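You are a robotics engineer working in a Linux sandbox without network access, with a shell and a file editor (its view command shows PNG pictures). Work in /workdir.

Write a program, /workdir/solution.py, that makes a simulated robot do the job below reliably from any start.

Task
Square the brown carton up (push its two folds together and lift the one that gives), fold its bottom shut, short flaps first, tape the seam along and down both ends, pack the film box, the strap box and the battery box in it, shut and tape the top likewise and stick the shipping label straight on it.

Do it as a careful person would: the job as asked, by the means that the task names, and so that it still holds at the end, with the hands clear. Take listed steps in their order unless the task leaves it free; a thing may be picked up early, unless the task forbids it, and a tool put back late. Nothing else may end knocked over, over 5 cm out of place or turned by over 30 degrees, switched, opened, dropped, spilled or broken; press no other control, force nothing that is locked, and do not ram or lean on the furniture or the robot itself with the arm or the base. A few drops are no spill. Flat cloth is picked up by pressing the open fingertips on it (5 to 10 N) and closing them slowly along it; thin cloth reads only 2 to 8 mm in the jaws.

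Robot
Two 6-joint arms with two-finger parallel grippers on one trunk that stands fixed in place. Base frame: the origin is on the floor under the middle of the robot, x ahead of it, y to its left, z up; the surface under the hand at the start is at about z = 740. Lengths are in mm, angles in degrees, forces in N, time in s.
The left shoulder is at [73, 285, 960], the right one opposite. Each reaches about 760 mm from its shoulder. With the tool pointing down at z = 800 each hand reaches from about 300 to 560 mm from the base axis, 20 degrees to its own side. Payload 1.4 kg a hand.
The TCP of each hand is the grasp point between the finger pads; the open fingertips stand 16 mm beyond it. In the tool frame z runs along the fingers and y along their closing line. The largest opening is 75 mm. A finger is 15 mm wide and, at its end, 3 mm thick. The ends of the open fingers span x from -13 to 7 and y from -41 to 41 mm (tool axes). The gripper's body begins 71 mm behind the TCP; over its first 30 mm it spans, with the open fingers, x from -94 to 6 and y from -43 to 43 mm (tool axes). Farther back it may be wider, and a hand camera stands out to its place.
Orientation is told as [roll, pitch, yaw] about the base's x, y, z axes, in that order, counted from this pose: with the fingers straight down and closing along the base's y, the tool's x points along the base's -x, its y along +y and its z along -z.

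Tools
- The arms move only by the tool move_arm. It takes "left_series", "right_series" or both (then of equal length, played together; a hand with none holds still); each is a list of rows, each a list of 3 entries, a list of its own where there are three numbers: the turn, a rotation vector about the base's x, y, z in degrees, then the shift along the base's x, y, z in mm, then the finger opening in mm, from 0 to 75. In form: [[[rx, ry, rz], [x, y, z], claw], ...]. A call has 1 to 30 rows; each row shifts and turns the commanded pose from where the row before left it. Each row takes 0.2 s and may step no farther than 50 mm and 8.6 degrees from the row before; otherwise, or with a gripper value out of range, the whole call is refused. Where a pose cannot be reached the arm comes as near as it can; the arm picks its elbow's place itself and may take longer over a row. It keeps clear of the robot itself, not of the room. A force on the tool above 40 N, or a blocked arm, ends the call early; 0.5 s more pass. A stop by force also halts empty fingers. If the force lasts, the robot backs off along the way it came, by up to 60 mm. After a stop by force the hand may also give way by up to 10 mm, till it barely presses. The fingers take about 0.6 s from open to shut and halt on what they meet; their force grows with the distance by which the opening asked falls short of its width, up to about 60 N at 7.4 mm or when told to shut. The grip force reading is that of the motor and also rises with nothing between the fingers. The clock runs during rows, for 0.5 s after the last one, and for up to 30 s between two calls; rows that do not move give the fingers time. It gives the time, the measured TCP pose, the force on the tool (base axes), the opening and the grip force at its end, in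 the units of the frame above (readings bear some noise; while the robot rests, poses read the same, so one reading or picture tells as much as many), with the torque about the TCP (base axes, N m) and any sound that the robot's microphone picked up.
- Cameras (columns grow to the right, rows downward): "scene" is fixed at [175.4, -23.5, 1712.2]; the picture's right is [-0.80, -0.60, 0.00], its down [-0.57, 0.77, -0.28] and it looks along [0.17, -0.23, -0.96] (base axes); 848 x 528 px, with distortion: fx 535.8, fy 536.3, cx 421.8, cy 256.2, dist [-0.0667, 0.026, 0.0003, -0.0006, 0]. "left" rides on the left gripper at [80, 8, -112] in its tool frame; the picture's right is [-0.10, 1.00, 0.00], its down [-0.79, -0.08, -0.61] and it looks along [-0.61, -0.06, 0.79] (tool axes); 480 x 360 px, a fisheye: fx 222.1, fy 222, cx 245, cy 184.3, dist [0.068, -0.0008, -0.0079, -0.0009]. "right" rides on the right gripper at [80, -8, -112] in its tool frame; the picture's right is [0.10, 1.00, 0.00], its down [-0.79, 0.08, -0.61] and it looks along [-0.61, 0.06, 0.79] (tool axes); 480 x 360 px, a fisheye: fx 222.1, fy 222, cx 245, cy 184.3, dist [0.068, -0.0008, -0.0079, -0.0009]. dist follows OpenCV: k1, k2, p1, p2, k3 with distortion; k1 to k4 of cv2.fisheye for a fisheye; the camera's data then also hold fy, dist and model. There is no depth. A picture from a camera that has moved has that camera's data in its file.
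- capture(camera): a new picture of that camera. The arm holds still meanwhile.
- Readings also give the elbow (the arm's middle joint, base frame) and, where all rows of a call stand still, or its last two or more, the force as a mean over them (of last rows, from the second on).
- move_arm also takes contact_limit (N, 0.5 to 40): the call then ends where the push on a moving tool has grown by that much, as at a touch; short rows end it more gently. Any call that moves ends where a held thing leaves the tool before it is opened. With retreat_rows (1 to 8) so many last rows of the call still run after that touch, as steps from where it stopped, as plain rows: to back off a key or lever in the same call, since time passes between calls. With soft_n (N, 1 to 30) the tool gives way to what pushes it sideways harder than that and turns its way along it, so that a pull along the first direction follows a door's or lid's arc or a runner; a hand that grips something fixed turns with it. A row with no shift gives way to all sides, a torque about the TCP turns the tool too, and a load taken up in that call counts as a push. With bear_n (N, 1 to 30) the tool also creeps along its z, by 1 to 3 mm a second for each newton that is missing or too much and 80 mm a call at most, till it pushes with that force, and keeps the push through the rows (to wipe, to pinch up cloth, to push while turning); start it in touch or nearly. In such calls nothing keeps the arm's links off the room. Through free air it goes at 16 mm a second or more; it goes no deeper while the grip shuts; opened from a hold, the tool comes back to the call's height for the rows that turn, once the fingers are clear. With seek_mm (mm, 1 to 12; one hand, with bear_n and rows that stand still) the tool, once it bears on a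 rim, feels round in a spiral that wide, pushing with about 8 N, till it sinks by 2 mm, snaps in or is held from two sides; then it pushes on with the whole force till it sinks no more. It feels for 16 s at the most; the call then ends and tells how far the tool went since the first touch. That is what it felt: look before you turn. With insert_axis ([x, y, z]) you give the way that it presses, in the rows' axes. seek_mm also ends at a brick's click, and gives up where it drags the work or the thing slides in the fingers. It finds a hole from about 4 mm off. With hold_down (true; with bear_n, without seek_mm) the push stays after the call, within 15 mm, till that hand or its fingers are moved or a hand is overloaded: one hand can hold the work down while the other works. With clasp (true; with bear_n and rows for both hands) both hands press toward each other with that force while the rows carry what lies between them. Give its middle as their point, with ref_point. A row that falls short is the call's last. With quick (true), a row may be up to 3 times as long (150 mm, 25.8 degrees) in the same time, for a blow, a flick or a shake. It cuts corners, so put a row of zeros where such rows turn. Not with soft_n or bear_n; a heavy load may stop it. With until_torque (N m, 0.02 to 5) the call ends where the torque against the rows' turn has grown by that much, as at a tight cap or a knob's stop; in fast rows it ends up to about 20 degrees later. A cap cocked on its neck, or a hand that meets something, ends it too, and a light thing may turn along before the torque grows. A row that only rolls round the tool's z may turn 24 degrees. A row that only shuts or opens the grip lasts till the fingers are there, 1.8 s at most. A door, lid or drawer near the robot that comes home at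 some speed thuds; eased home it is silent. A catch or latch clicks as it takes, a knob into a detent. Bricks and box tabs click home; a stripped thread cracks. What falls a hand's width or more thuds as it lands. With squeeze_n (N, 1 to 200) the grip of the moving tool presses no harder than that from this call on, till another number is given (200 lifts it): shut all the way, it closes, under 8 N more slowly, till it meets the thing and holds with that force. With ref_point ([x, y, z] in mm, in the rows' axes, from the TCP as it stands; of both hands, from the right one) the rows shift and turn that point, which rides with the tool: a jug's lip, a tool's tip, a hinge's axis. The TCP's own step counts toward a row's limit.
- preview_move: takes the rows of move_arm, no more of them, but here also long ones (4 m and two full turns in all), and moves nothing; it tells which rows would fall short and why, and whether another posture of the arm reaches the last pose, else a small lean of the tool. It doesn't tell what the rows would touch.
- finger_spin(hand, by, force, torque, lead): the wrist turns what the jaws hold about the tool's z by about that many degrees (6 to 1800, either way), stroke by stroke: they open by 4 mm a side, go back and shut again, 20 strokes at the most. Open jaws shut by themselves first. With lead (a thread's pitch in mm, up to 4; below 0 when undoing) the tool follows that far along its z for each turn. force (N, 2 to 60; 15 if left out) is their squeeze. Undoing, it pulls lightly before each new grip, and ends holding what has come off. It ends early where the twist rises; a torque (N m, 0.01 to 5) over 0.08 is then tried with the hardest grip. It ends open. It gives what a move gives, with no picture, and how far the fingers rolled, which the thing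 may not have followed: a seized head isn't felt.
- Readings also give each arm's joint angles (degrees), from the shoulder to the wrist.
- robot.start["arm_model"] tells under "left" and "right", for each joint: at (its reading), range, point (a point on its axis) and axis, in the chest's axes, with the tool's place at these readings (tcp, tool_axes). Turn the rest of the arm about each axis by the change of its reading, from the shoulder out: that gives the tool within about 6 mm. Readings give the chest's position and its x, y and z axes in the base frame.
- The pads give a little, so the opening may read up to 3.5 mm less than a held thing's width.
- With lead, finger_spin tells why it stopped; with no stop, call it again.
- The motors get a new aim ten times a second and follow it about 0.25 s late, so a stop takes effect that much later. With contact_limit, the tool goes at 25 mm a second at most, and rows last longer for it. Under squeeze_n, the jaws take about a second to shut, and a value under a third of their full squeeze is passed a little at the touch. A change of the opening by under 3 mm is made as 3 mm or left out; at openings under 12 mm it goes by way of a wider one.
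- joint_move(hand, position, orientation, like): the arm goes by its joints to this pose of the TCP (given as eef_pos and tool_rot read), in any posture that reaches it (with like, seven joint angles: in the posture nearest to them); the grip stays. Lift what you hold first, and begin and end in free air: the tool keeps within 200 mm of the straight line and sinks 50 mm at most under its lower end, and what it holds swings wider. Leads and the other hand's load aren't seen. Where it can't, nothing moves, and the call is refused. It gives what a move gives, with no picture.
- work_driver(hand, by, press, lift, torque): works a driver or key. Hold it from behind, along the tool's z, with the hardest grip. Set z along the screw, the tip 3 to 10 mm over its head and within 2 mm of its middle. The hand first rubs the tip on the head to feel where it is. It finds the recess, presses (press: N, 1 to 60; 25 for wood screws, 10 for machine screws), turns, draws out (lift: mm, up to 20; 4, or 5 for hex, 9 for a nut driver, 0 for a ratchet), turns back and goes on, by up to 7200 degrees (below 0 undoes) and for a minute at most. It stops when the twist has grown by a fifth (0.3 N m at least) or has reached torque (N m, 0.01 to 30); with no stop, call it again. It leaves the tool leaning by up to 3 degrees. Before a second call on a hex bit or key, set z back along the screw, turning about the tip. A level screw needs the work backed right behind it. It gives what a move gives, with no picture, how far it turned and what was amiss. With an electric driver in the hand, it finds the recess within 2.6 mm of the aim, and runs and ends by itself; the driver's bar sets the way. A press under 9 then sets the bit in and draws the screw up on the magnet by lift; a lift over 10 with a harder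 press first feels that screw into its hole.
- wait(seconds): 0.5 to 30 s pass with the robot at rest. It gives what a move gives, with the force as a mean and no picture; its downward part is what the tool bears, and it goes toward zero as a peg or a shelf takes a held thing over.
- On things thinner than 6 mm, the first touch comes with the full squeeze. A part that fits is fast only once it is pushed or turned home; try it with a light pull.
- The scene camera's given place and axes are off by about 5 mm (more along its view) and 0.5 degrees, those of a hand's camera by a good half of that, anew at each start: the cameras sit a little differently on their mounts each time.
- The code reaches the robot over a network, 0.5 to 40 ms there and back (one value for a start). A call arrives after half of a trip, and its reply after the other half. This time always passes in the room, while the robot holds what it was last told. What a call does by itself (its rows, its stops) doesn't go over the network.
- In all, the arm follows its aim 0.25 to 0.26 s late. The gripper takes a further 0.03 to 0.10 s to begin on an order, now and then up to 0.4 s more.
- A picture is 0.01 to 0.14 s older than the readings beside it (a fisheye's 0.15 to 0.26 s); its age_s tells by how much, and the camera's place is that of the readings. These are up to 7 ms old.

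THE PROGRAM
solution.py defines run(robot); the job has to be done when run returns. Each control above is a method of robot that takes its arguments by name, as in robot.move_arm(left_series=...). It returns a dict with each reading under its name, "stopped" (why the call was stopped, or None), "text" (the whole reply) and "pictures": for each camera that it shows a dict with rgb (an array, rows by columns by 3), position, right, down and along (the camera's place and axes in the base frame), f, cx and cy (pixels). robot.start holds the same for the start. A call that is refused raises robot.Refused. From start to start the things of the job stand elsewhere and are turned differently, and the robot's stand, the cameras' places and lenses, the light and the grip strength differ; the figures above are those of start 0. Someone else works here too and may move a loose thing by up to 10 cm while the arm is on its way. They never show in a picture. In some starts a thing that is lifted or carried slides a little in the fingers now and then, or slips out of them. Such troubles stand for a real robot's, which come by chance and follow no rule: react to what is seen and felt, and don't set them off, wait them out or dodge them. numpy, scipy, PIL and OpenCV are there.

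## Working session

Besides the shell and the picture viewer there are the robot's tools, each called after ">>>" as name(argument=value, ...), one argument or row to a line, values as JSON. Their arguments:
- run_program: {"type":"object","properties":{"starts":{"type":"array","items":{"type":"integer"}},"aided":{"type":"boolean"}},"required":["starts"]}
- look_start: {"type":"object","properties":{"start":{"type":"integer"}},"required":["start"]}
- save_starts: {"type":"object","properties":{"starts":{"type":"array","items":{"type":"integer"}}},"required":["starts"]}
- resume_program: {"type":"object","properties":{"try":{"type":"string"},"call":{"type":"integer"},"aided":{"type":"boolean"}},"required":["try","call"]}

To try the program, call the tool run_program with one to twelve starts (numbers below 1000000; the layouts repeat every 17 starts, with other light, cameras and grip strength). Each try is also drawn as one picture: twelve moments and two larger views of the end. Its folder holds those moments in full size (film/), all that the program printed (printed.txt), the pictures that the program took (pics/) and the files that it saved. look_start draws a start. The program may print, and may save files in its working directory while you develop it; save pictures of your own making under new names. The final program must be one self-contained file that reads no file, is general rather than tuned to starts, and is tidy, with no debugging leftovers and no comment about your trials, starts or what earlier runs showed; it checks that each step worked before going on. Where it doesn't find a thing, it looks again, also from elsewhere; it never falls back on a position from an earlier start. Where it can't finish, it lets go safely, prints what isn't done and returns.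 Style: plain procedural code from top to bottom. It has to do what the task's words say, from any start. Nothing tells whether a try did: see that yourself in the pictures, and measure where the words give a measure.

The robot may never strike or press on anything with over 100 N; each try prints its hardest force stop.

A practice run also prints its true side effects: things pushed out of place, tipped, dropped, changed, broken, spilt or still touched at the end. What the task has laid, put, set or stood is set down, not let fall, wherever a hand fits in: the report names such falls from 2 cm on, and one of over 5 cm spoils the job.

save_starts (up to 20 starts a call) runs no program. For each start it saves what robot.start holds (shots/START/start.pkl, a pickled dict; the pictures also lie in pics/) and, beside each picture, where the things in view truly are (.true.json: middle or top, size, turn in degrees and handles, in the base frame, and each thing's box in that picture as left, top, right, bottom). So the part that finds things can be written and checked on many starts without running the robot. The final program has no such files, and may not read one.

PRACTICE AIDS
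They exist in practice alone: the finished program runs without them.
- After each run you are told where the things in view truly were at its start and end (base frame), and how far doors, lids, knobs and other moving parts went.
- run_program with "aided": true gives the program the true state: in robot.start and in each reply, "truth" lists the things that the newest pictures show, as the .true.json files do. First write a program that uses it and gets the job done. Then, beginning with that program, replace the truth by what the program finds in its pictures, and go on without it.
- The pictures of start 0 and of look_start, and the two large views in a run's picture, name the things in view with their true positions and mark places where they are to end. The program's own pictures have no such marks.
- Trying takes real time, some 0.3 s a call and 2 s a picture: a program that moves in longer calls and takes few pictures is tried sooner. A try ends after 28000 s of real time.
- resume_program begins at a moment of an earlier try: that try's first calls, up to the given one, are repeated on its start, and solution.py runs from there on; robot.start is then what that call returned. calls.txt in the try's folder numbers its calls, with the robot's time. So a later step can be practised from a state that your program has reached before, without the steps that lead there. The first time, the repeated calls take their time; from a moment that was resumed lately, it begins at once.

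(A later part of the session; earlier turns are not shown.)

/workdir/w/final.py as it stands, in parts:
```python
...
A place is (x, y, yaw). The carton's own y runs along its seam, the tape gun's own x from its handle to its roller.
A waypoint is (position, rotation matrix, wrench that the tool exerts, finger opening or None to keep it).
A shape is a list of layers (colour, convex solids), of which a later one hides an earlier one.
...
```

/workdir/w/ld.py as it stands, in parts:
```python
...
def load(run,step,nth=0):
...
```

>>> run_program(
  starts=[300,301,302,303,304,305,306,307,308,309,310,311],
)

```text
start 300: the program ran to its end; ended at 1477 s after 671 calls; force stops 0; side effects: none; picture: runs/126_start300/film.png
truly, at the start (base frame, mm): brown carton middle [438.0, -129.0, 742.0], turned -58.0 degrees; film box middle [347.0, 106.0, 759.0], turned 178.0 degrees; brown carton inside top [400.0, -152.0, 818.0], turned -58.0 degrees; strap box middle [571.0, 90.0, 760.0], turned -21.0 degrees; battery box middle [434.0, 312.0, 755.0], turned 160.0 degrees; shipping label middle [570.0, 236.0, 815.0], turned -67.0 degrees; brown carton left bottom flap middle [348.0, -144.0, 748.0], turned to 0.0 degrees (shut 90.0, open 0.0); brown carton front bottom flap middle [363.0, -176.0, 742.0], turned to 0.0 degrees (shut 90.0, open 0.0); brown carton left wall middle [420.0, -99.0, 748.0], turned to 2.0 degrees (shut 90.0, open 0.0); brown carton left top flap middle [492.0, -54.0, 748.0], turned to 0.0 degrees (shut 90.0, open 0.0); brown carton front top flap middle [514.0, -82.0, 742.0], turned to 0.0 degrees (shut 90.0, open 0.0); brown carton back bottom flap middle [442.0, -303.0, 751.0], turned to 0.0 degrees (shut 90.0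, open 0.0); brown carton back wall middle [518.0, -256.0, 751.0], turned to 178.0 degrees (shut 90.0, open 0.0); brown carton back top flap middle [593.0, -209.0, 751.0], turned to 0.0 degrees (shut 90.0, open 0.0); label feeder middle [594.0, 246.0, 777.0], turned -67.0 degrees
truly, at the end (base frame, mm): brown carton middle [503.0, -178.0, 792.0], turned -87.0 degrees; shipping label middle [461.0, -178.0, 845.0], turned -178.0 degrees
truly, parts that move: brown carton left bottom flap turns from 90 (shut) to 0 (open) degrees: 0 at the start, 0 to 155.8 on the way, 89.7 at the end; brown carton front bottom flap turns from 90 (shut) to 0 (open) degrees: 0 at the start, -1.1 to 90.3 on the way, 90 at the end; brown carton left wall turns from 90 (shut) to 0 (open) degrees: 2 at the start, 2 to 135 on the way, 88.9 at the end; brown carton left top flap turns from 90 (shut) to 0 (open) degrees: 0 at the start, -1.4 to 132.4 on the way, 89.8 at the end; brown carton front top flap turns from 90 (shut) to 0 (open) degrees: 0 at the start, -0.2 to 90.3 on the way, 90.1 at the end; brown carton back bottom flap turns from 90 (shut) to 0 (open) degrees: 0 at the start, -11 to 90.2 on the way, 90 at the end; brown carton back wall turns from 90 (shut) to 0 (open) degrees: 178 at the start, 45 to 178 on the way, 91.1 at the end; brown carton back top flap turns from 90 (shut) to 0 (open) degrees: 0 at the start, -3.3 to 90.3 on the way, 90 at the end
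The carton is packed, taped and labelled.

start 301: the program ran to its end; ended at 1644 s after 748 calls; force stops 0; side effects: none; picture: runs/126_start301/film.png
truly, at the start (base frame, mm): brown carton middle [387.0, -297.0, 742.0], turned -107.0 degrees; film box middle [430.0, -77.0, 759.0], turned -96.0 degrees; brown carton inside top [345.0, -283.0, 818.0], turned -107.0 degrees; strap box middle [286.0, -63.0, 760.0], turned 106.0 degrees; battery box middle [329.0, 142.0, 755.0], turned -158.0 degrees; shipping label middle [528.0, 49.0, 815.0], turned -89.0 degrees; brown carton front bottom flap middle [302.0, -270.0, 742.0], turned to 0.0 degrees (shut 90.0, open 0.0); brown carton left bottom flap middle [317.0, -238.0, 748.0], turned to 0.0 degrees (shut 90.0, open 0.0); brown carton left wall middle [398.0, -263.0, 748.0], turned to 2.0 degrees (shut 90.0, open 0.0); brown carton back bottom flap middle [258.0, -413.0, 751.0], turned to 0.0 degrees (shut 90.0, open 0.0); brown carton back wall middle [343.0, -440.0, 751.0], turned to 178.0 degrees (shut 90.0, open 0.0); brown carton left top flap middle [479.0, -288.0, 748.0], turned to 0.0 degrees (shut 90.0, open 0.0); brown carton front top flap middle [472.0, -323.0, 742.0], turned to 0.0 degrees (shut 90.0, open 0.0); brown carton back top flap middle [427.0, -466.0, 751.0], turned to 0.0 degrees (shut 90.0, open 0.0); label feeder middle [554.0, 50.0, 777.0], turned -89.0 degrees; carton leaflet middle [713.0, -293.0, 873.0], turned -85.0 degrees
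truly, at the end (base frame, mm): brown carton middle [503.0, -178.0, 792.0], turned -87.0 degrees; shipping label middle [457.0, -186.0, 845.0], turned -177.0 degrees
truly, parts that move: brown carton front bottom flap turns from 90 (shut) to 0 (open) degrees: 0 at the start, 0 to 90.3 on the way, 90 at the end; brown carton left bottom flap turns from 90 (shut) to 0 (open) degrees: 0 at the start, 0 to 155.9 on the way, 89.7 at the end; brown carton left wall turns from 90 (shut) to 0 (open) degrees: 2 at the start, 2 to 135 on the way, 88.9 at the end; brown carton back bottom flap turns from 90 (shut) to 0 (open) degrees: 0 at the start, -21.8 to 90 on the way, 90 at the end; brown carton back wall turns from 90 (shut) to 0 (open) degrees: 178 at the start, 45 to 178 on the way, 91.1 at the end; brown carton left top flap turns from 90 (shut) to 0 (open) degrees: 0 at the start, 0 to 134.3 on the way, 89.9 at the end; brown carton front top flap turns from 90 (shut) to 0 (open) degrees: 0 at the start, -0.3 to 90.3 on the way, 90.2 at the end; brown carton back top flap turns from 90 (shut) to 0 (open) degrees: 0 at the start, -4.8 to 90 on the way, 89.7 at the end
Trying to square the carton up: it does not stay open.
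Trying to tape the other end of the bottom: the tape gun has slipped out.
Trying to tape the other end of the bottom: the tape gun has slid in the fingers.
The carton is packed, taped and labelled.

start 302: the program ran to its end; ended at 1447 s after 650 calls; force stops 0; side effects: none; picture: runs/126_start302/film.png
truly, at the start (base frame, mm): brown carton middle [575.0, -266.0, 742.0], turned -114.0 degrees; film box middle [681.0, -52.0, 759.0], turned -22.0 degrees; brown carton inside top [534.0, -248.0, 818.0], turned -114.0 degrees; strap box middle [413.0, -71.0, 760.0], turned -21.0 degrees; battery box middle [387.0, 47.0, 755.0], turned 114.0 degrees; shipping label middle [513.0, 119.0, 815.0], turned -69.0 degrees; brown carton back bottom flap middle [434.0, -368.0, 751.0], turned to 0.0 degrees (shut 90.0, open 0.0); brown carton front bottom flap middle [494.0, -231.0, 742.0], turned to 0.0 degrees (shut 90.0, open 0.0); brown carton left bottom flap middle [511.0, -200.0, 748.0], turned to 0.0 degrees (shut 90.0, open 0.0); brown carton right bottom flap middle [423.0, -402.0, 744.0], turned to -0.0 degrees (shut 90.0, open 0.0); brown carton back wall middle [515.0, -403.0, 751.0], turned to 178.0 degrees (shut 90.0, open 0.0); brown carton left wall middle [589.0, -234.0, 748.0], turned to 2.0 degrees (shut 90.0, open 0.0); label feeder middle [537.0, 128.0, 777.0], turned -69.0 degrees; brown carton back top flap middle [596.0, -439.0, 751.0], turned to 0.0 degrees (shut 90.0, open 0.0); brown carton front top flap middle [656.0, -302.0, 742.0], turned to 0.0 degrees (shut 90.0, open 0.0); brown carton left top flap middle [667.0, -268.0, 748.0], turned to 0.0 degrees (shut 90.0, open 0.0)
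truly, at the end (base frame, mm): brown carton middle [498.0, -186.0, 792.0], turned -89.0 degrees; shipping label middle [449.0, -184.0, 845.0], turned -179.0 degrees
truly, parts that move: brown carton back bottom flap turns from 90 (shut) to 0 (open) degrees: 0 at the start, -12.1 to 90 on the way, 90 at the end; brown carton front bottom flap turns from 90 (shut) to 0 (open) degrees: 0 at the start, 0 to 90.4 on the way, 90 at the end; brown carton left bottom flap turns from 90 (shut) to 0 (open) degrees: 0 at the start, 0 to 158.1 on the way, 89.7 at the end; brown carton right bottom flap turns from 90 (shut) to 0 (open) degrees: -0 at the start, -0 to 160.1 on the way, 89.7 at the end; brown carton back wall turns from 90 (shut) to 0 (open) degrees: 178 at the start, 45 to 178 on the way, 91.1 at the end; brown carton left wall turns from 90 (shut) to 0 (open) degrees: 2 at the start, 2 to 135 on the way, 88.9 at the end; brown carton back top flap turns from 90 (shut) to 0 (open) degrees: 0 at the start, -3.9 to 90.3 on the way, 90 at the end; brown carton front top flap turns from 90 (shut) to 0 (open) degrees: 0 at the start, 0 to 90.3 on the way, 90.2 at the end
The carton is packed, taped and labelled.

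start 303: the program ran to its end; ended at 1453 s after 666 calls; force stops 0; side effects: none; picture: runs/126_start303/film.png
truly, at the start (base frame, mm): brown carton middle [274.0, -119.0, 742.0], turned -89.0 degrees; film box middle [427.0, 43.0, 759.0], turned -26.0 degrees; brown carton inside top [229.0, -120.0, 818.0], turned -89.0 degrees; strap box middle [277.0, 97.0, 760.0], turned -101.0 degrees; battery box middle [266.0, 263.0, 755.0], turned 172.0 degrees; shipping label middle [428.0, 264.0, 815.0], turned -116.0 degrees; brown carton front top flap middle [363.0, -117.0, 742.0], turned to 0.0 degrees (shut 90.0, open 0.0); brown carton left top flap middle [358.0, -82.0, 748.0], turned to 0.0 degrees (shut 90.0, open 0.0); brown carton back top flap middle [367.0, -267.0, 751.0], turned to 0.0 degrees (shut 90.0, open 0.0); brown carton left wall middle [273.0, -84.0, 748.0], turned to 2.0 degrees (shut 90.0, open 0.0); brown carton back wall middle [278.0, -269.0, 751.0], turned to 178.0 degrees (shut 90.0, open 0.0); brown carton front bottom flap middle [185.0, -121.0, 742.0], turned to 0.0 degrees (shut 90.0, open 0.0); brown carton left bottom flap middle [188.0, -86.0, 748.0], turned to 0.0 degrees (shut 90.0, open 0.0); brown carton back bottom flap middle [189.0, -271.0, 751.0], turned to 0.0 degrees (shut 90.0, open 0.0); carton leaflet middle [663.0, -126.0, 873.0], turned -102.0 degrees; label feeder middle [451.0, 252.0, 777.0], turned -116.0 degrees
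truly, at the end (base frame, mm): brown carton middle [459.0, -184.0, 792.0], turned -87.0 degrees; shipping label middle [418.0, -191.0, 845.0], turned -175.0 degrees
truly, parts that move: brown carton front top flap turns from 90 (shut) to 0 (open) degrees: 0 at the start, -1.2 to 90.3 on the way, 90.2 at the end; brown carton left top flap turns from 90 (shut) to 0 (open) degrees: 0 at the start, 0 to 132.4 on the way, 89.9 at the end; brown carton back top flap turns from 90 (shut) to 0 (open) degrees: 0 at the start, -4.8 to 90.1 on the way, 89.9 at the end; brown carton left wall turns from 90 (shut) to 0 (open) degrees: 2 at the start, 2 to 135 on the way, 89 at the end; brown carton back wall turns from 90 (shut) to 0 (open) degrees: 178 at the start, 45 to 178 on the way, 91 at the end; brown carton front bottom flap turns from 90 (shut) to 0 (open) degrees: 0 at the start, 0 to 90.3 on the way, 90 at the end; brown carton left bottom flap turns from 90 (shut) to 0 (open) degrees: 0 at the start, 0 to 154.5 on the way, 89.7 at the end; brown carton back bottom flap turns from 90 (shut) to 0 (open) degrees: 0 at the start, -14.3 to 90 on the way, 90 at the end
Trying to pack the second long box: the film box is not in the fingers.
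The carton is packed, taped and labelled.

start 304: the program ran to its end; ended at 1510 s after 696 calls; force stops 0; side effects: none; picture: runs/126_start304/film.png
truly, at the start (base frame, mm): film box middle [684.0, 59.0, 759.0], turned 25.0 degrees; brown carton inside top [466.0, -91.0, 818.0], turned -99.0 degrees; strap box middle [438.0, 132.0, 760.0], turned -30.0 degrees; battery box middle [488.0, 291.0, 755.0], turned -56.0 degrees; shipping label middle [651.0, 192.0, 815.0], turned -80.0 degrees; brown carton front bottom flap middle [422.0, -84.0, 742.0], turned to 0.0 degrees (shut 90.0, open 0.0); brown carton back bottom flap middle [398.0, -232.0, 751.0], turned to 0.0 degrees (shut 90.0, open 0.0); brown carton left bottom flap middle [432.0, -50.0, 748.0], turned to 0.0 degrees (shut 90.0, open 0.0); brown carton back wall middle [486.0, -246.0, 751.0], turned to 178.0 degrees (shut 90.0, open 0.0); brown carton left wall middle [516.0, -64.0, 748.0], turned to 2.0 degrees (shut 90.0, open 0.0); brown carton front top flap middle [598.0, -113.0, 742.0], turned to 0.0 degrees (shut 90.0, open 0.0); brown carton back top flap middle [574.0, -261.0, 751.0], turned to 0.0 degrees (shut 90.0, open 0.0); brown carton left top flap middle [599.0, -77.0, 748.0], turned to 0.0 degrees (shut 90.0, open 0.0)
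truly, at the end (base frame, mm): brown carton middle [502.0, -169.0, 792.0], turned -82.0 degrees; shipping label middle [454.0, -171.0, 845.0], turned -170.0 degrees
truly, parts that move: brown carton front bottom flap turns from 90 (shut) to 0 (open) degrees: 0 at the start, -2.7 to 90.3 on the way, 90 at the end; brown carton back bottom flap turns from 90 (shut) to 0 (open) degrees: 0 at the start, -20.1 to 90.1 on the way, 90 at the end; brown carton left bottom flap turns from 90 (shut) to 0 (open) degrees: 0 at the start, 0 to 156.4 on the way, 89.7 at the end; brown carton back wall turns from 90 (shut) to 0 (open) degrees: 178 at the start, 45 to 178 on the way, 91 at the end; brown carton left wall turns from 90 (shut) to 0 (open) degrees: 2 at the start, 2 to 135 on the way, 89 at the end; brown carton front top flap turns from 90 (shut) to 0 (open) degrees: 0 at the start, -0.2 to 90.3 on the way, 90.2 at the end; brown carton back top flap turns from 90 (shut) to 0 (open) degrees: 0 at the start, -4.8 to 90 on the way, 89.8 at the end; brown carton left top flap turns from 90 (shut) to 0 (open) degrees: 0 at the start, -0.6 to 132.4 on the way, 89.9 at the end
The carton is packed, taped and labelled.

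start 305: the program ran to its end; ended at 1453 s after 660 calls; force stops 0; side effects: none; picture: runs/126_start305/film.png
truly, at the start (base frame, mm): brown carton middle [392.0, -61.0, 742.0], turned -90.0 degrees; film box middle [590.0, 92.0, 759.0], turned 1.0 degrees; brown carton inside top [348.0, -61.0, 818.0], turned -90.0 degrees; strap box middle [390.0, 106.0, 760.0], turned -8.0 degrees; battery box middle [395.0, 232.0, 755.0], turned 62.0 degrees; shipping label middle [540.0, 213.0, 815.0], turned -56.0 degrees; brown carton front bottom flap middle [303.0, -62.0, 742.0], turned to 0.0 degrees (shut 90.0, open 0.0); brown carton left bottom flap middle [307.0, -26.0, 748.0], turned to 0.0 degrees (shut 90.0, open 0.0); label feeder middle [562.0, 227.0, 777.0], turned -56.0 degrees; brown carton back bottom flap middle [304.0, -211.0, 751.0], turned to 0.0 degrees (shut 90.0, open 0.0); brown carton left wall middle [392.0, -26.0, 748.0], turned to 2.0 degrees (shut 90.0, open 0.0); brown carton back wall middle [393.0, -211.0, 751.0], turned to 178.0 degrees (shut 90.0, open 0.0); brown carton left top flap middle [477.0, -26.0, 748.0], turned to 0.0 degrees (shut 90.0, open 0.0); brown carton front top flap middle [481.0, -61.0, 742.0], turned to 0.0 degrees (shut 90.0, open 0.0); brown carton back top flap middle [482.0, -211.0, 751.0], turned to 0.0 degrees (shut 90.0, open 0.0)
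truly, at the end (base frame, mm): brown carton middle [497.0, -171.0, 792.0], turned -85.0 degrees; shipping label middle [453.0, -182.0, 845.0], turned -174.0 degrees
truly, parts that move: brown carton front bottom flap turns from 90 (shut) to 0 (open) degrees: 0 at the start, -1.5 to 90.3 on the way, 90 at the end; brown carton left bottom flap turns from 90 (shut) to 0 (open) degrees: 0 at the start, 0 to 153.9 on the way, 89.7 at the end; brown carton back bottom flap turns from 90 (shut) to 0 (open) degrees: 0 at the start, -17.7 to 90.1 on the way, 90 at the end; brown carton left wall turns from 90 (shut) to 0 (open) degrees: 2 at the start, 2 to 135 on the way, 89 at the end; brown carton back wall turns from 90 (shut) to 0 (open) degrees: 178 at the start, 45 to 178 on the way, 91 at the end; brown carton left top flap turns from 90 (shut) to 0 (open) degrees: 0 at the start, -1.5 to 132.3 on the way, 89.8 at the end; brown carton front top flap turns from 90 (shut) to 0 (open) degrees: 0 at the start, -0.1 to 90.3 on the way, 90.2 at the end; brown carton back top flap turns from 90 (shut) to 0 (open) degrees: 0 at the start, -3.5 to 90.1 on the way, 89.8 at the end
Trying to pack the battery box: an arm was stopped on its way.
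The carton is packed, taped and labelled.

start 306: the program ran to its end; ended at 1510 s after 688 calls; force stops 0; side effects: none; picture: runs/126_start306/film.png
truly, at the start (base frame, mm): brown carton middle [317.0, -256.0, 742.0], turned -66.0 degrees; film box middle [485.0, -88.0, 759.0], turned 177.0 degrees; brown carton inside top [276.0, -274.0, 818.0], turned -66.0 degrees; strap box middle [314.0, -70.0, 760.0], turned 33.0 degrees; battery box middle [304.0, 76.0, 755.0], turned 45.0 degrees; shipping label middle [493.0, 83.0, 815.0], turned -116.0 degrees; brown carton front bottom flap middle [236.0, -293.0, 742.0], turned to 0.0 degrees (shut 90.0, open 0.0); brown carton left bottom flap middle [225.0, -259.0, 748.0], turned to 0.0 degrees (shut 90.0, open 0.0); brown carton left wall middle [302.0, -224.0, 748.0], turned to 2.0 degrees (shut 90.0, open 0.0); brown carton back bottom flap middle [298.0, -429.0, 751.0], turned to 0.0 degrees (shut 90.0, open 0.0); brown carton back wall middle [379.0, -392.0, 751.0], turned to 178.0 degrees (shut 90.0, open 0.0); brown carton left top flap middle [380.0, -189.0, 748.0], turned to 0.0 degrees (shut 90.0, open 0.0); brown carton front top flap middle [398.0, -219.0, 742.0], turned to 0.0 degrees (shut 90.0, open 0.0); brown carton back top flap middle [460.0, -355.0, 751.0], turned to 0.0 degrees (shut 90.0, open 0.0); label feeder middle [516.0, 72.0, 777.0], turned -116.0 degrees; red tape gun middle [364.0, -666.0, 769.0], turned 10.0 degrees
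truly, at the end (base frame, mm): brown carton middle [474.0, -218.0, 792.0], turned -89.0 degrees; shipping label middle [432.0, -216.0, 845.0], turned -179.0 degrees
truly, parts that move: brown carton front bottom flap turns from 90 (shut) to 0 (open) degrees: 0 at the start, -1.5 to 90.4 on the way, 90 at the end; brown carton left bottom flap turns from 90 (shut) to 0 (open) degrees: 0 at the start, 0 to 161.7 on the way, 89.7 at the end; brown carton left wall turns from 90 (shut) to 0 (open) degrees: 2 at the start, 2 to 135 on the way, 88.9 at the end; brown carton back bottom flap turns from 90 (shut) to 0 (open) degrees: 0 at the start, -14.7 to 90.3 on the way, 89.8 at the end; brown carton back wall turns from 90 (shut) to 0 (open) degrees: 178 at the start, 45 to 178 on the way, 91.1 at the end; brown carton left top flap turns from 90 (shut) to 0 (open) degrees: 0 at the start, 0 to 134.3 on the way, 89.8 at the end; brown carton front top flap turns from 90 (shut) to 0 (open) degrees: 0 at the start, 0 to 90.3 on the way, 90.1 at the end; brown carton back top flap turns from 90 (shut) to 0 (open) degrees: 0 at the start, -4.3 to 90.3 on the way, 89.9 at the end
Trying to pack the first long box: the strap box is not in the fingers.
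The carton is packed, taped and labelled.

start 307: the program ran to its end; ended at 1588 s after 706 calls; force stops 0; side effects: none; picture: runs/126_start307/film.png
truly, at the start (base frame, mm): film box middle [607.0, -103.0, 759.0], turned -176.0 degrees; brown carton inside top [447.0, -258.0, 818.0], turned -110.0 degrees; strap box middle [463.0, -73.0, 760.0], turned 5.0 degrees; battery box middle [518.0, 119.0, 755.0], turned 5.0 degrees; shipping label middle [705.0, 29.0, 815.0], turned -98.0 degrees; brown carton front bottom flap middle [406.0, -243.0, 742.0], turned to 0.0 degrees (shut 90.0, open 0.0); brown carton back bottom flap middle [355.0, -384.0, 751.0], turned to 0.0 degrees (shut 90.0, open 0.0); brown carton left bottom flap middle [421.0, -211.0, 748.0], turned to 0.0 degrees (shut 90.0, open 0.0); brown carton right bottom flap middle [347.0, -418.0, 744.0], turned to -0.0 degrees (shut 90.0, open 0.0); brown carton left wall middle [501.0, -240.0, 748.0], turned to 2.0 degrees (shut 90.0, open 0.0); brown carton back wall middle [439.0, -414.0, 751.0], turned to 178.0 degrees (shut 90.0, open 0.0); brown carton front top flap middle [573.0, -303.0, 742.0], turned to 0.0 degrees (shut 90.0, open 0.0); brown carton left top flap middle [581.0, -269.0, 748.0], turned to 0.0 degrees (shut 90.0, open 0.0); brown carton back top flap middle [522.0, -444.0, 751.0], turned to 0.0 degrees (shut 90.0, open 0.0)
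truly, at the end (base frame, mm): brown carton middle [496.0, -178.0, 792.0], turned -89.0 degrees; shipping label middle [449.0, -184.0, 845.0], turned -179.0 degrees
truly, parts that move: brown carton front bottom flap turns from 90 (shut) to 0 (open) degrees: 0 at the start, 0 to 90.4 on the way, 89.8 at the end; brown carton back bottom flap turns from 90 (shut) to 0 (open) degrees: 0 at the start, -21.3 to 90 on the way, 90 at the end; brown carton left bottom flap turns from 90 (shut) to 0 (open) degrees: 0 at the start, 0 to 157.3 on the way, 89.7 at the end; brown carton right bottom flap turns from 90 (shut) to 0 (open) degrees: -0 at the start, -0 to 159.3 on the way, 89.7 at the end; brown carton left wall turns from 90 (shut) to 0 (open) degrees: 2 at the start, 2 to 135 on the way, 88.9 at the end; brown carton back wall turns from 90 (shut) to 0 (open) degrees: 178 at the start, 45 to 178 on the way, 91.1 at the end; brown carton front top flap turns from 90 (shut) to 0 (open) degrees: 0 at the start, 0 to 90.3 on the way, 90.2 at the end; brown carton left top flap turns from 90 (shut) to 0 (open) degrees: 0 at the start, 0 to 134.3 on the way, 89.9 at the end
The carton is packed, taped and labelled.

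start 308: the program ran to its end; ended at 1616 s after 727 calls; force stops 0; side effects: none; picture: runs/126_start308/film.png
truly, at the start (base frame, mm): brown carton middle [450.0, -255.0, 742.0], turned -90.0 degrees; film box middle [575.0, -94.0, 759.0], turned 159.0 degrees; brown carton inside top [405.0, -255.0, 818.0], turned -90.0 degrees; strap box middle [371.0, -16.0, 760.0], turned -1.0 degrees; battery box middle [455.0, 103.0, 755.0], turned -18.0 degrees; shipping label middle [555.0, 50.0, 815.0], turned -90.0 degrees; brown carton front bottom flap middle [361.0, -255.0, 742.0], turned to 0.0 degrees (shut 90.0, open 0.0); brown carton left bottom flap middle [365.0, -220.0, 748.0], turned to 0.0 degrees (shut 90.0, open 0.0); brown carton back bottom flap middle [361.0, -405.0, 751.0], turned to 0.0 degrees (shut 90.0, open 0.0); brown carton left wall middle [450.0, -220.0, 748.0], turned to 2.0 degrees (shut 90.0, open 0.0); brown carton back wall middle [450.0, -405.0, 751.0], turned to 178.0 degrees (shut 90.0, open 0.0); brown carton left top flap middle [535.0, -220.0, 748.0], turned to 0.0 degrees (shut 90.0, open 0.0); brown carton front top flap middle [539.0, -255.0, 742.0], turned to 0.0 degrees (shut 90.0, open 0.0); brown carton back top flap middle [539.0, -405.0, 751.0], turned to 0.0 degrees (shut 90.0, open 0.0)
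truly, at the end (base frame, mm): brown carton middle [499.0, -179.0, 792.0], turned -87.0 degrees; shipping label middle [459.0, -179.0, 845.0], turned -177.0 degrees
truly, parts that move: brown carton front bottom flap turns from 90 (shut) to 0 (open) degrees: 0 at the start, 0 to 90.3 on the way, 89.9 at the end; brown carton left bottom flap turns from 90 (shut) to 0 (open) degrees: 0 at the start, 0 to 158.1 on the way, 89.7 at the end; brown carton back bottom flap turns from 90 (shut) to 0 (open) degrees: 0 at the start, -20.3 to 90 on the way, 90 at the end; brown carton left wall turns from 90 (shut) to 0 (open) degrees: 2 at the start, 2 to 135 on the way, 88.9 at the end; brown carton back wall turns from 90 (shut) to 0 (open) degrees: 178 at the start, 45 to 178 on the way, 91.1 at the end; brown carton left top flap turns from 90 (shut) to 0 (open) degrees: 0 at the start, 0 to 132.5 on the way, 89.8 at the end; brown carton front top flap turns from 90 (shut) to 0 (open) degrees: 0 at the start, -0.1 to 90.3 on the way, 90.2 at the end; brown carton back top flap turns from 90 (shut) to 0 (open) degrees: 0 at the start, -3.5 to 90.3 on the way, 89.9 at the end
Trying to pack the battery box: an arm was stopped on its way.
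Trying to slide the carton to where it can be shut: an arm was stopped on its way.
Trying to slide the carton to where it can be shut: an arm was stopped on its way.
The carton is packed, taped and labelled.

start 309: the program ran to its end; ended at 1444 s after 653 calls; force stops 0; side effects: none; picture: runs/126_start309/film.png
truly, at the start (base frame, mm): brown carton middle [458.0, -169.0, 742.0], turned -97.0 degrees; film box middle [540.0, 37.0, 759.0], turned -99.0 degrees; brown carton inside top [413.0, -163.0, 818.0], turned -97.0 degrees; strap box middle [375.0, 62.0, 760.0], turned 147.0 degrees; battery box middle [533.0, 206.0, 755.0], turned 91.0 degrees; shipping label middle [653.0, 169.0, 815.0], turned -125.0 degrees; brown carton front bottom flap middle [369.0, -157.0, 742.0], turned to 0.0 degrees (shut 90.0, open 0.0); brown carton left bottom flap middle [378.0, -123.0, 748.0], turned to 0.0 degrees (shut 90.0, open 0.0); brown carton back bottom flap middle [350.0, -306.0, 751.0], turned to 0.0 degrees (shut 90.0, open 0.0); brown carton left wall middle [462.0, -134.0, 748.0], turned to 2.0 degrees (shut 90.0, open 0.0); brown carton back wall middle [439.0, -317.0, 751.0], turned to 178.0 degrees (shut 90.0, open 0.0); brown carton left top flap middle [546.0, -144.0, 748.0], turned to 0.0 degrees (shut 90.0, open 0.0); brown carton front top flap middle [546.0, -180.0, 742.0], turned to 0.0 degrees (shut 90.0, open 0.0); brown carton back top flap middle [527.0, -328.0, 751.0], turned to 0.0 degrees (shut 90.0, open 0.0)
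truly, at the end (base frame, mm): brown carton middle [488.0, -176.0, 792.0], turned -86.0 degrees; shipping label middle [443.0, -179.0, 845.0], turned -173.0 degrees
truly, parts that move: brown carton front bottom flap turns from 90 (shut) to 0 (open) degrees: 0 at the start, 0 to 90.3 on the way, 90 at the end; brown carton left bottom flap turns from 90 (shut) to 0 (open) degrees: 0 at the start, 0 to 154.9 on the way, 89.7 at the end; brown carton back bottom flap turns from 90 (shut) to 0 (open) degrees: 0 at the start, -17.4 to 90.1 on the way, 90 at the end; brown carton left wall turns from 90 (shut) to 0 (open) degrees: 2 at the start, 2 to 135 on the way, 88.9 at the end; brown carton back wall turns from 90 (shut) to 0 (open) degrees: 178 at the start, 45 to 178 on the way, 91.1 at the end; brown carton left top flap turns from 90 (shut) to 0 (open) degrees: 0 at the start, 0 to 132.4 on the way, 89.9 at the end; brown carton front top flap turns from 90 (shut) to 0 (open) degrees: 0 at the start, 0 to 90.3 on the way, 90.2 at the end; brown carton back top flap turns from 90 (shut) to 0 (open) degrees: 0 at the start, -4.8 to 90.3 on the way, 90.1 at the end
The carton is packed, taped and labelled.

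start 310: the program ran to its end; ended at 1507 s after 685 calls; force stops 0; side effects: none; picture: runs/126_start310/film.png
truly, at the start (base frame, mm): brown carton middle [429.0, -92.0, 742.0], turned -87.0 degrees; film box middle [505.0, 111.0, 759.0], turned 12.0 degrees; brown carton inside top [385.0, -95.0, 818.0], turned -87.0 degrees; strap box middle [359.0, 144.0, 760.0], turned 35.0 degrees; battery box middle [299.0, 252.0, 755.0], turned -76.0 degrees; shipping label middle [504.0, 303.0, 815.0], turned -73.0 degrees; brown carton left bottom flap middle [343.0, -62.0, 748.0], turned to 0.0 degrees (shut 90.0, open 0.0); brown carton front bottom flap middle [340.0, -97.0, 742.0], turned to 0.0 degrees (shut 90.0, open 0.0); brown carton left wall middle [427.0, -57.0, 748.0], turned to 2.0 degrees (shut 90.0, open 0.0); brown carton back bottom flap middle [349.0, -247.0, 751.0], turned to 0.0 degrees (shut 90.0, open 0.0); brown carton back wall middle [437.0, -242.0, 751.0], turned to 178.0 degrees (shut 90.0, open 0.0); brown carton left top flap middle [512.0, -53.0, 748.0], turned to 0.0 degrees (shut 90.0, open 0.0); brown carton front top flap middle [518.0, -87.0, 742.0], turned to 0.0 degrees (shut 90.0, open 0.0); brown carton back top flap middle [526.0, -237.0, 751.0], turned to 0.0 degrees (shut 90.0, open 0.0); label feeder middle [528.0, 310.0, 777.0], turned -73.0 degrees; red tape gun middle [414.0, -466.0, 769.0], turned 10.0 degrees
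truly, at the end (base frame, mm): brown carton middle [490.0, -177.0, 792.0], turned -87.0 degrees; shipping label middle [441.0, -182.0, 845.0], turned -176.0 degrees
truly, parts that move: brown carton left bottom flap turns from 90 (shut) to 0 (open) degrees: 0 at the start, 0 to 154.5 on the way, 89.7 at the end; brown carton front bottom flap turns from 90 (shut) to 0 (open) degrees: 0 at the start, -1.5 to 90.3 on the way, 90 at the end; brown carton left wall turns from 90 (shut) to 0 (open) degrees: 2 at the start, 2 to 135 on the way, 88.9 at the end; brown carton back bottom flap turns from 90 (shut) to 0 (open) degrees: 0 at the start, -14.5 to 89.9 on the way, 89.9 at the end; brown carton back wall turns from 90 (shut) to 0 (open) degrees: 178 at the start, 45 to 178 on the way, 91.1 at the end; brown carton left top flap turns from 90 (shut) to 0 (open) degrees: 0 at the start, -0.5 to 132.3 on the way, 89.8 at the end; brown carton front top flap turns from 90 (shut) to 0 (open) degrees: 0 at the start, -0.6 to 90.3 on the way, 90.1 at the end; brown carton back top flap turns from 90 (shut) to 0 (open) degrees: 0 at the start, -4 to 89.9 on the way, 89.7 at the end
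The carton is packed, taped and labelled.

start 311: the program ran to its end; ended at 1515 s after 684 calls; force stops 0; side effects: none; picture: runs/126_start311/film.png
truly, at the start (base frame, mm): brown carton middle [360.0, -220.0, 742.0], turned -78.0 degrees; film box middle [563.0, -100.0, 759.0], turned -13.0 degrees; brown carton inside top [316.0, -230.0, 818.0], turned -78.0 degrees; strap box middle [355.0, -21.0, 760.0], turned -143.0 degrees; battery box middle [267.0, 148.0, 755.0], turned -52.0 degrees; shipping label middle [496.0, 157.0, 815.0], turned -104.0 degrees; brown carton back bottom flap middle [305.0, -385.0, 751.0], turned to 0.0 degrees (shut 90.0, open 0.0); brown carton front bottom flap middle [273.0, -239.0, 742.0], turned to 0.0 degrees (shut 90.0, open 0.0); brown carton back wall middle [392.0, -367.0, 751.0], turned to 178.0 degrees (shut 90.0, open 0.0); brown carton left bottom flap middle [270.0, -204.0, 748.0], turned to 0.0 degrees (shut 90.0, open 0.0); brown carton left wall middle [353.0, -186.0, 748.0], turned to 2.0 degrees (shut 90.0, open 0.0); brown carton back top flap middle [478.0, -348.0, 751.0], turned to 0.0 degrees (shut 90.0, open 0.0); brown carton front top flap middle [447.0, -202.0, 742.0], turned to 0.0 degrees (shut 90.0, open 0.0); brown carton left top flap middle [436.0, -168.0, 748.0], turned to 0.0 degrees (shut 90.0, open 0.0); label feeder middle [521.0, 151.0, 777.0], turned -104.0 degrees; red tape gun middle [414.0, -616.0, 769.0], turned 10.0 degrees
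truly, at the end (base frame, mm): brown carton middle [497.0, -177.0, 792.0], turned -87.0 degrees; shipping label middle [454.0, -179.0, 845.0], turned -178.0 degrees
truly, parts that move: brown carton back bottom flap turns from 90 (shut) to 0 (open) degrees: 0 at the start, -16.2 to 90 on the way, 89.9 at the end; brown carton front bottom flap turns from 90 (shut) to 0 (open) degrees: 0 at the start, 0 to 90.3 on the way, 90.1 at the end; brown carton back wall turns from 90 (shut) to 0 (open) degrees: 178 at the start, 45 to 178 on the way, 91 at the end; brown carton left bottom flap turns from 90 (shut) to 0 (open) degrees: 0 at the start, 0 to 156.6 on the way, 89.7 at the end; brown carton left wall turns from 90 (shut) to 0 (open) degrees: 2 at the start, 2 to 135 on the way, 89 at the end; brown carton back top flap turns from 90 (shut) to 0 (open) degrees: 0 at the start, -3.1 to 90.1 on the way, 89.7 at the end; brown carton front top flap turns from 90 (shut) to 0 (open) degrees: 0 at the start, -1.3 to 90.3 on the way, 90.2 at the end; brown carton left top flap turns from 90 (shut) to 0 (open) degrees: 0 at the start, 0 to 134.4 on the way, 89.9 at the end
The carton is packed, taped and labelled.
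```

View /workdir/runs/126_start304/film.png

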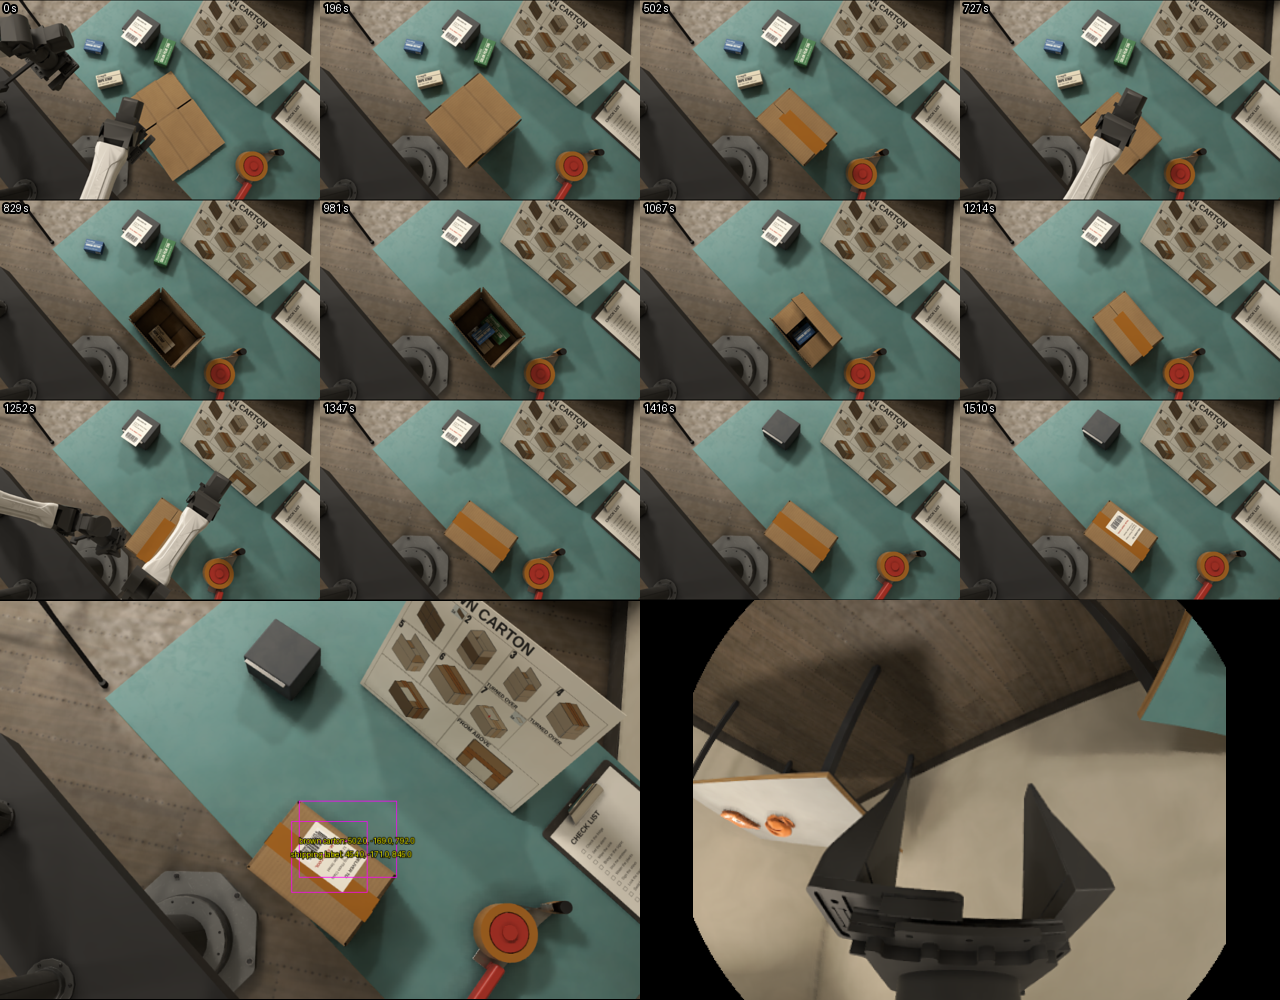

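```bash
cd /workdir; ls runs/126_start304 runs/126_start304/film; ls runs/126_start304/pics | wc -l
```

```text
runs/126_start304:
calls.txt
film
film.png
pics
printed.txt
solution.py

runs/126_start304/film:
00_0s.png
01_196s.png
02_502s.png
03_727s.png
04_829s.png
05_981s.png
06_1067s.png
07_1214s.png
08_1252s.png
09_1347s.png
10_1416s.png
11_1510s.png
256
```

```bash
cd /workdir; python3 - <<'X'
import cv2, numpy as np, glob, json
ims=[]
for d in sorted(glob.glob('runs/126_start*')):
    f=sorted(glob.glob(d+'/film/*.png'))[-1]
    im=cv2.imread(f)
    # find the label/carton: project (430,-185,846) with the scene camera
    j=json.load(open(sorted(glob.glob(d+'/pics/*scene.json'))[-1]))
    p=np.array([420,-185,830.])-np.array(j['position'])
    z=p@np.array(j['along']); u=j['cx']+j['f']*(p@np.array(j['right']))/z; v=j['cy']+j['f']*(p@np.array(j['down']))/z
    s=im.shape[1]/848
    u,v=int(u*s),int(v*s); r=int(110*s)
    im=cv2.copyMakeBorder(im,r,r,r,r,cv2.BORDER_CONSTANT)
    c=cv2.resize(im[v:v+2*r,u:u+2*r],(330,330),interpolation=cv2.INTER_CUBIC)
    cv2.putText(c,d[-3:],(5,20),0,0.7,(255,255,255),2)
    ims.append(c)
print(im.shape)
cv2.imwrite('w/ends126.png',np.vstack([np.hstack(ims[i:i+4]) for i in (0,4,8)]))
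X
ls w/*leaf* w/*.png 2>/dev/null | head -30
```

```text
(566, 806, 3)
w/a.png
w/b.png
w/ends126.png
```

View /workdir/w/ends126.png

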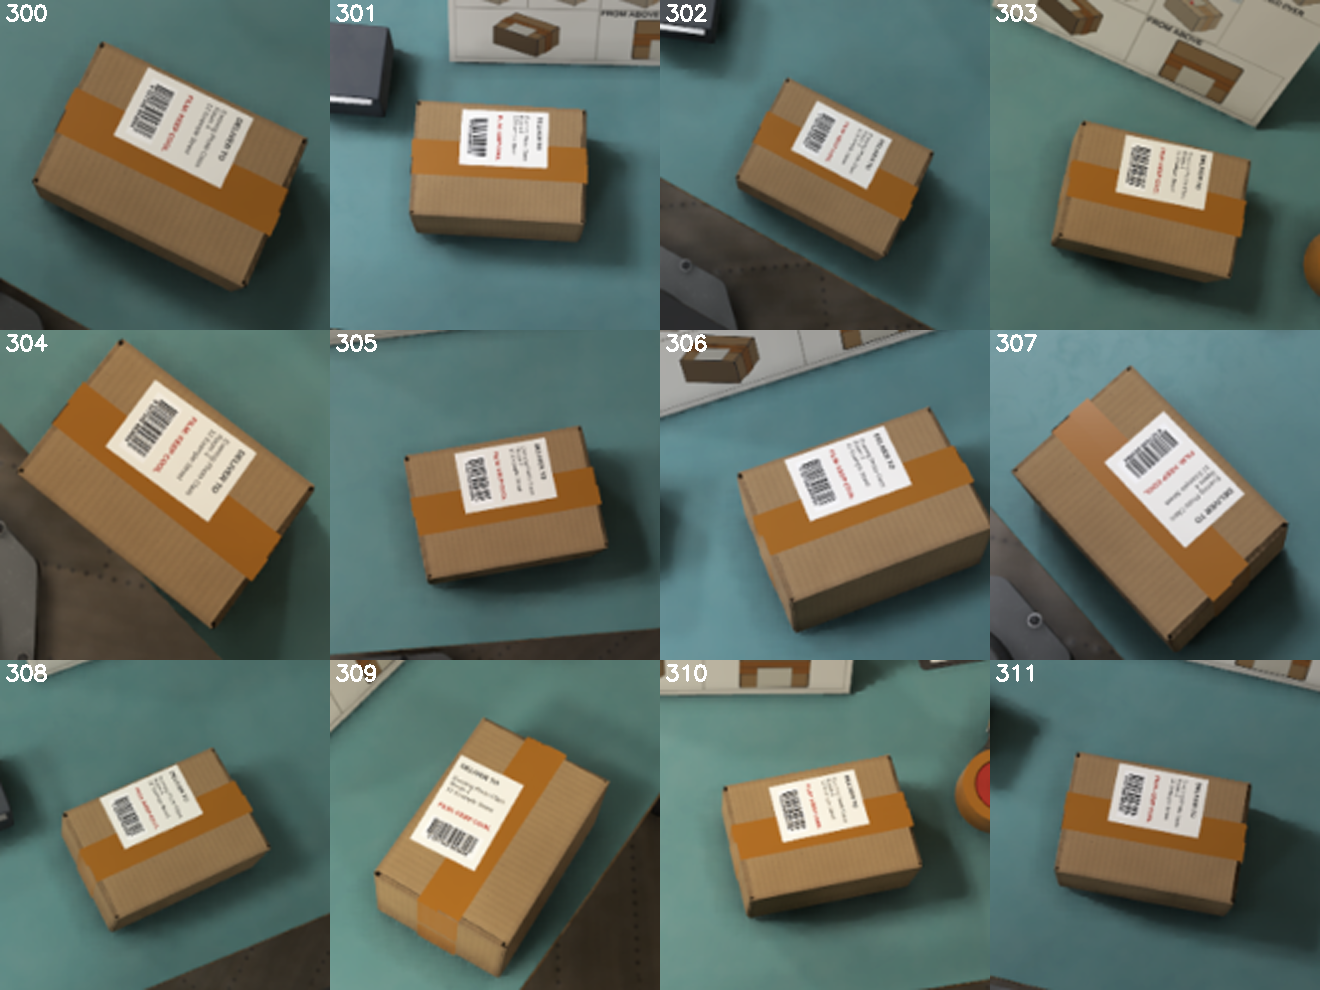

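```bash
cd /workdir/w; ls -t | head -70 | tr '\n' ' '; echo; cat dry4.sh; ls /workdir/shots | tr '\n' ' '
```

```text
ends126.png sol_v10.py final.py NOTES.md st3 __pycache__ job.py mkk.sh dbg.py t61.py t60.py core.py see.py a.png t80.py dry2.py dry.py t84.py t83.pkl t83.py ld.py e1.py t82.py t81.py sol_v9.py t65.py t64.py t66.py t63.py t62.py t52.py t51.py t50.py sol_v8.py job_v8.py see_v8.py core_v8.py lint.py job_v7.py see_v7.py core_v7.py hash0.txt t42.py t48.py t47.py inside.pkl t46.py t45.py see_v6.py job_v6.py t44.py edge.pkl t43.py t40.py t41.py t37.py see_v5.py job_v5.py t39.py t38.py t36.py t35.py sum.py t34.py job_v4.py t33.py vc.py vp.py sum.sh dry4.sh 
#!/bin/bash
# dry4.sh "a b" "c d": two dry runs side by side
sed 's#/tmp/dry#/tmp/dry2#g' dry.py > dry2.py
python3 dry.py $1 > /tmp/d1.txt 2>&1 & python3 dry2.py $2 > /tmp/d2.txt 2>&1; wait; cat /tmp/d1.txt /tmp/d2.txt
0 1 10 1000 1001 1002 1003 1004 1005 1006 1007 1008 1009 1010 1011 1012 1013 1014 1015 1016 1017 1018 1019 1020 1021 1022 1023 1024 1025 1026 1027 1028 1029 1030 1031 1032 1033 1034 1035 1036 1037 1038 11 12 13 14 15 16 2 3 4 5 53 6 7 8 9 
```

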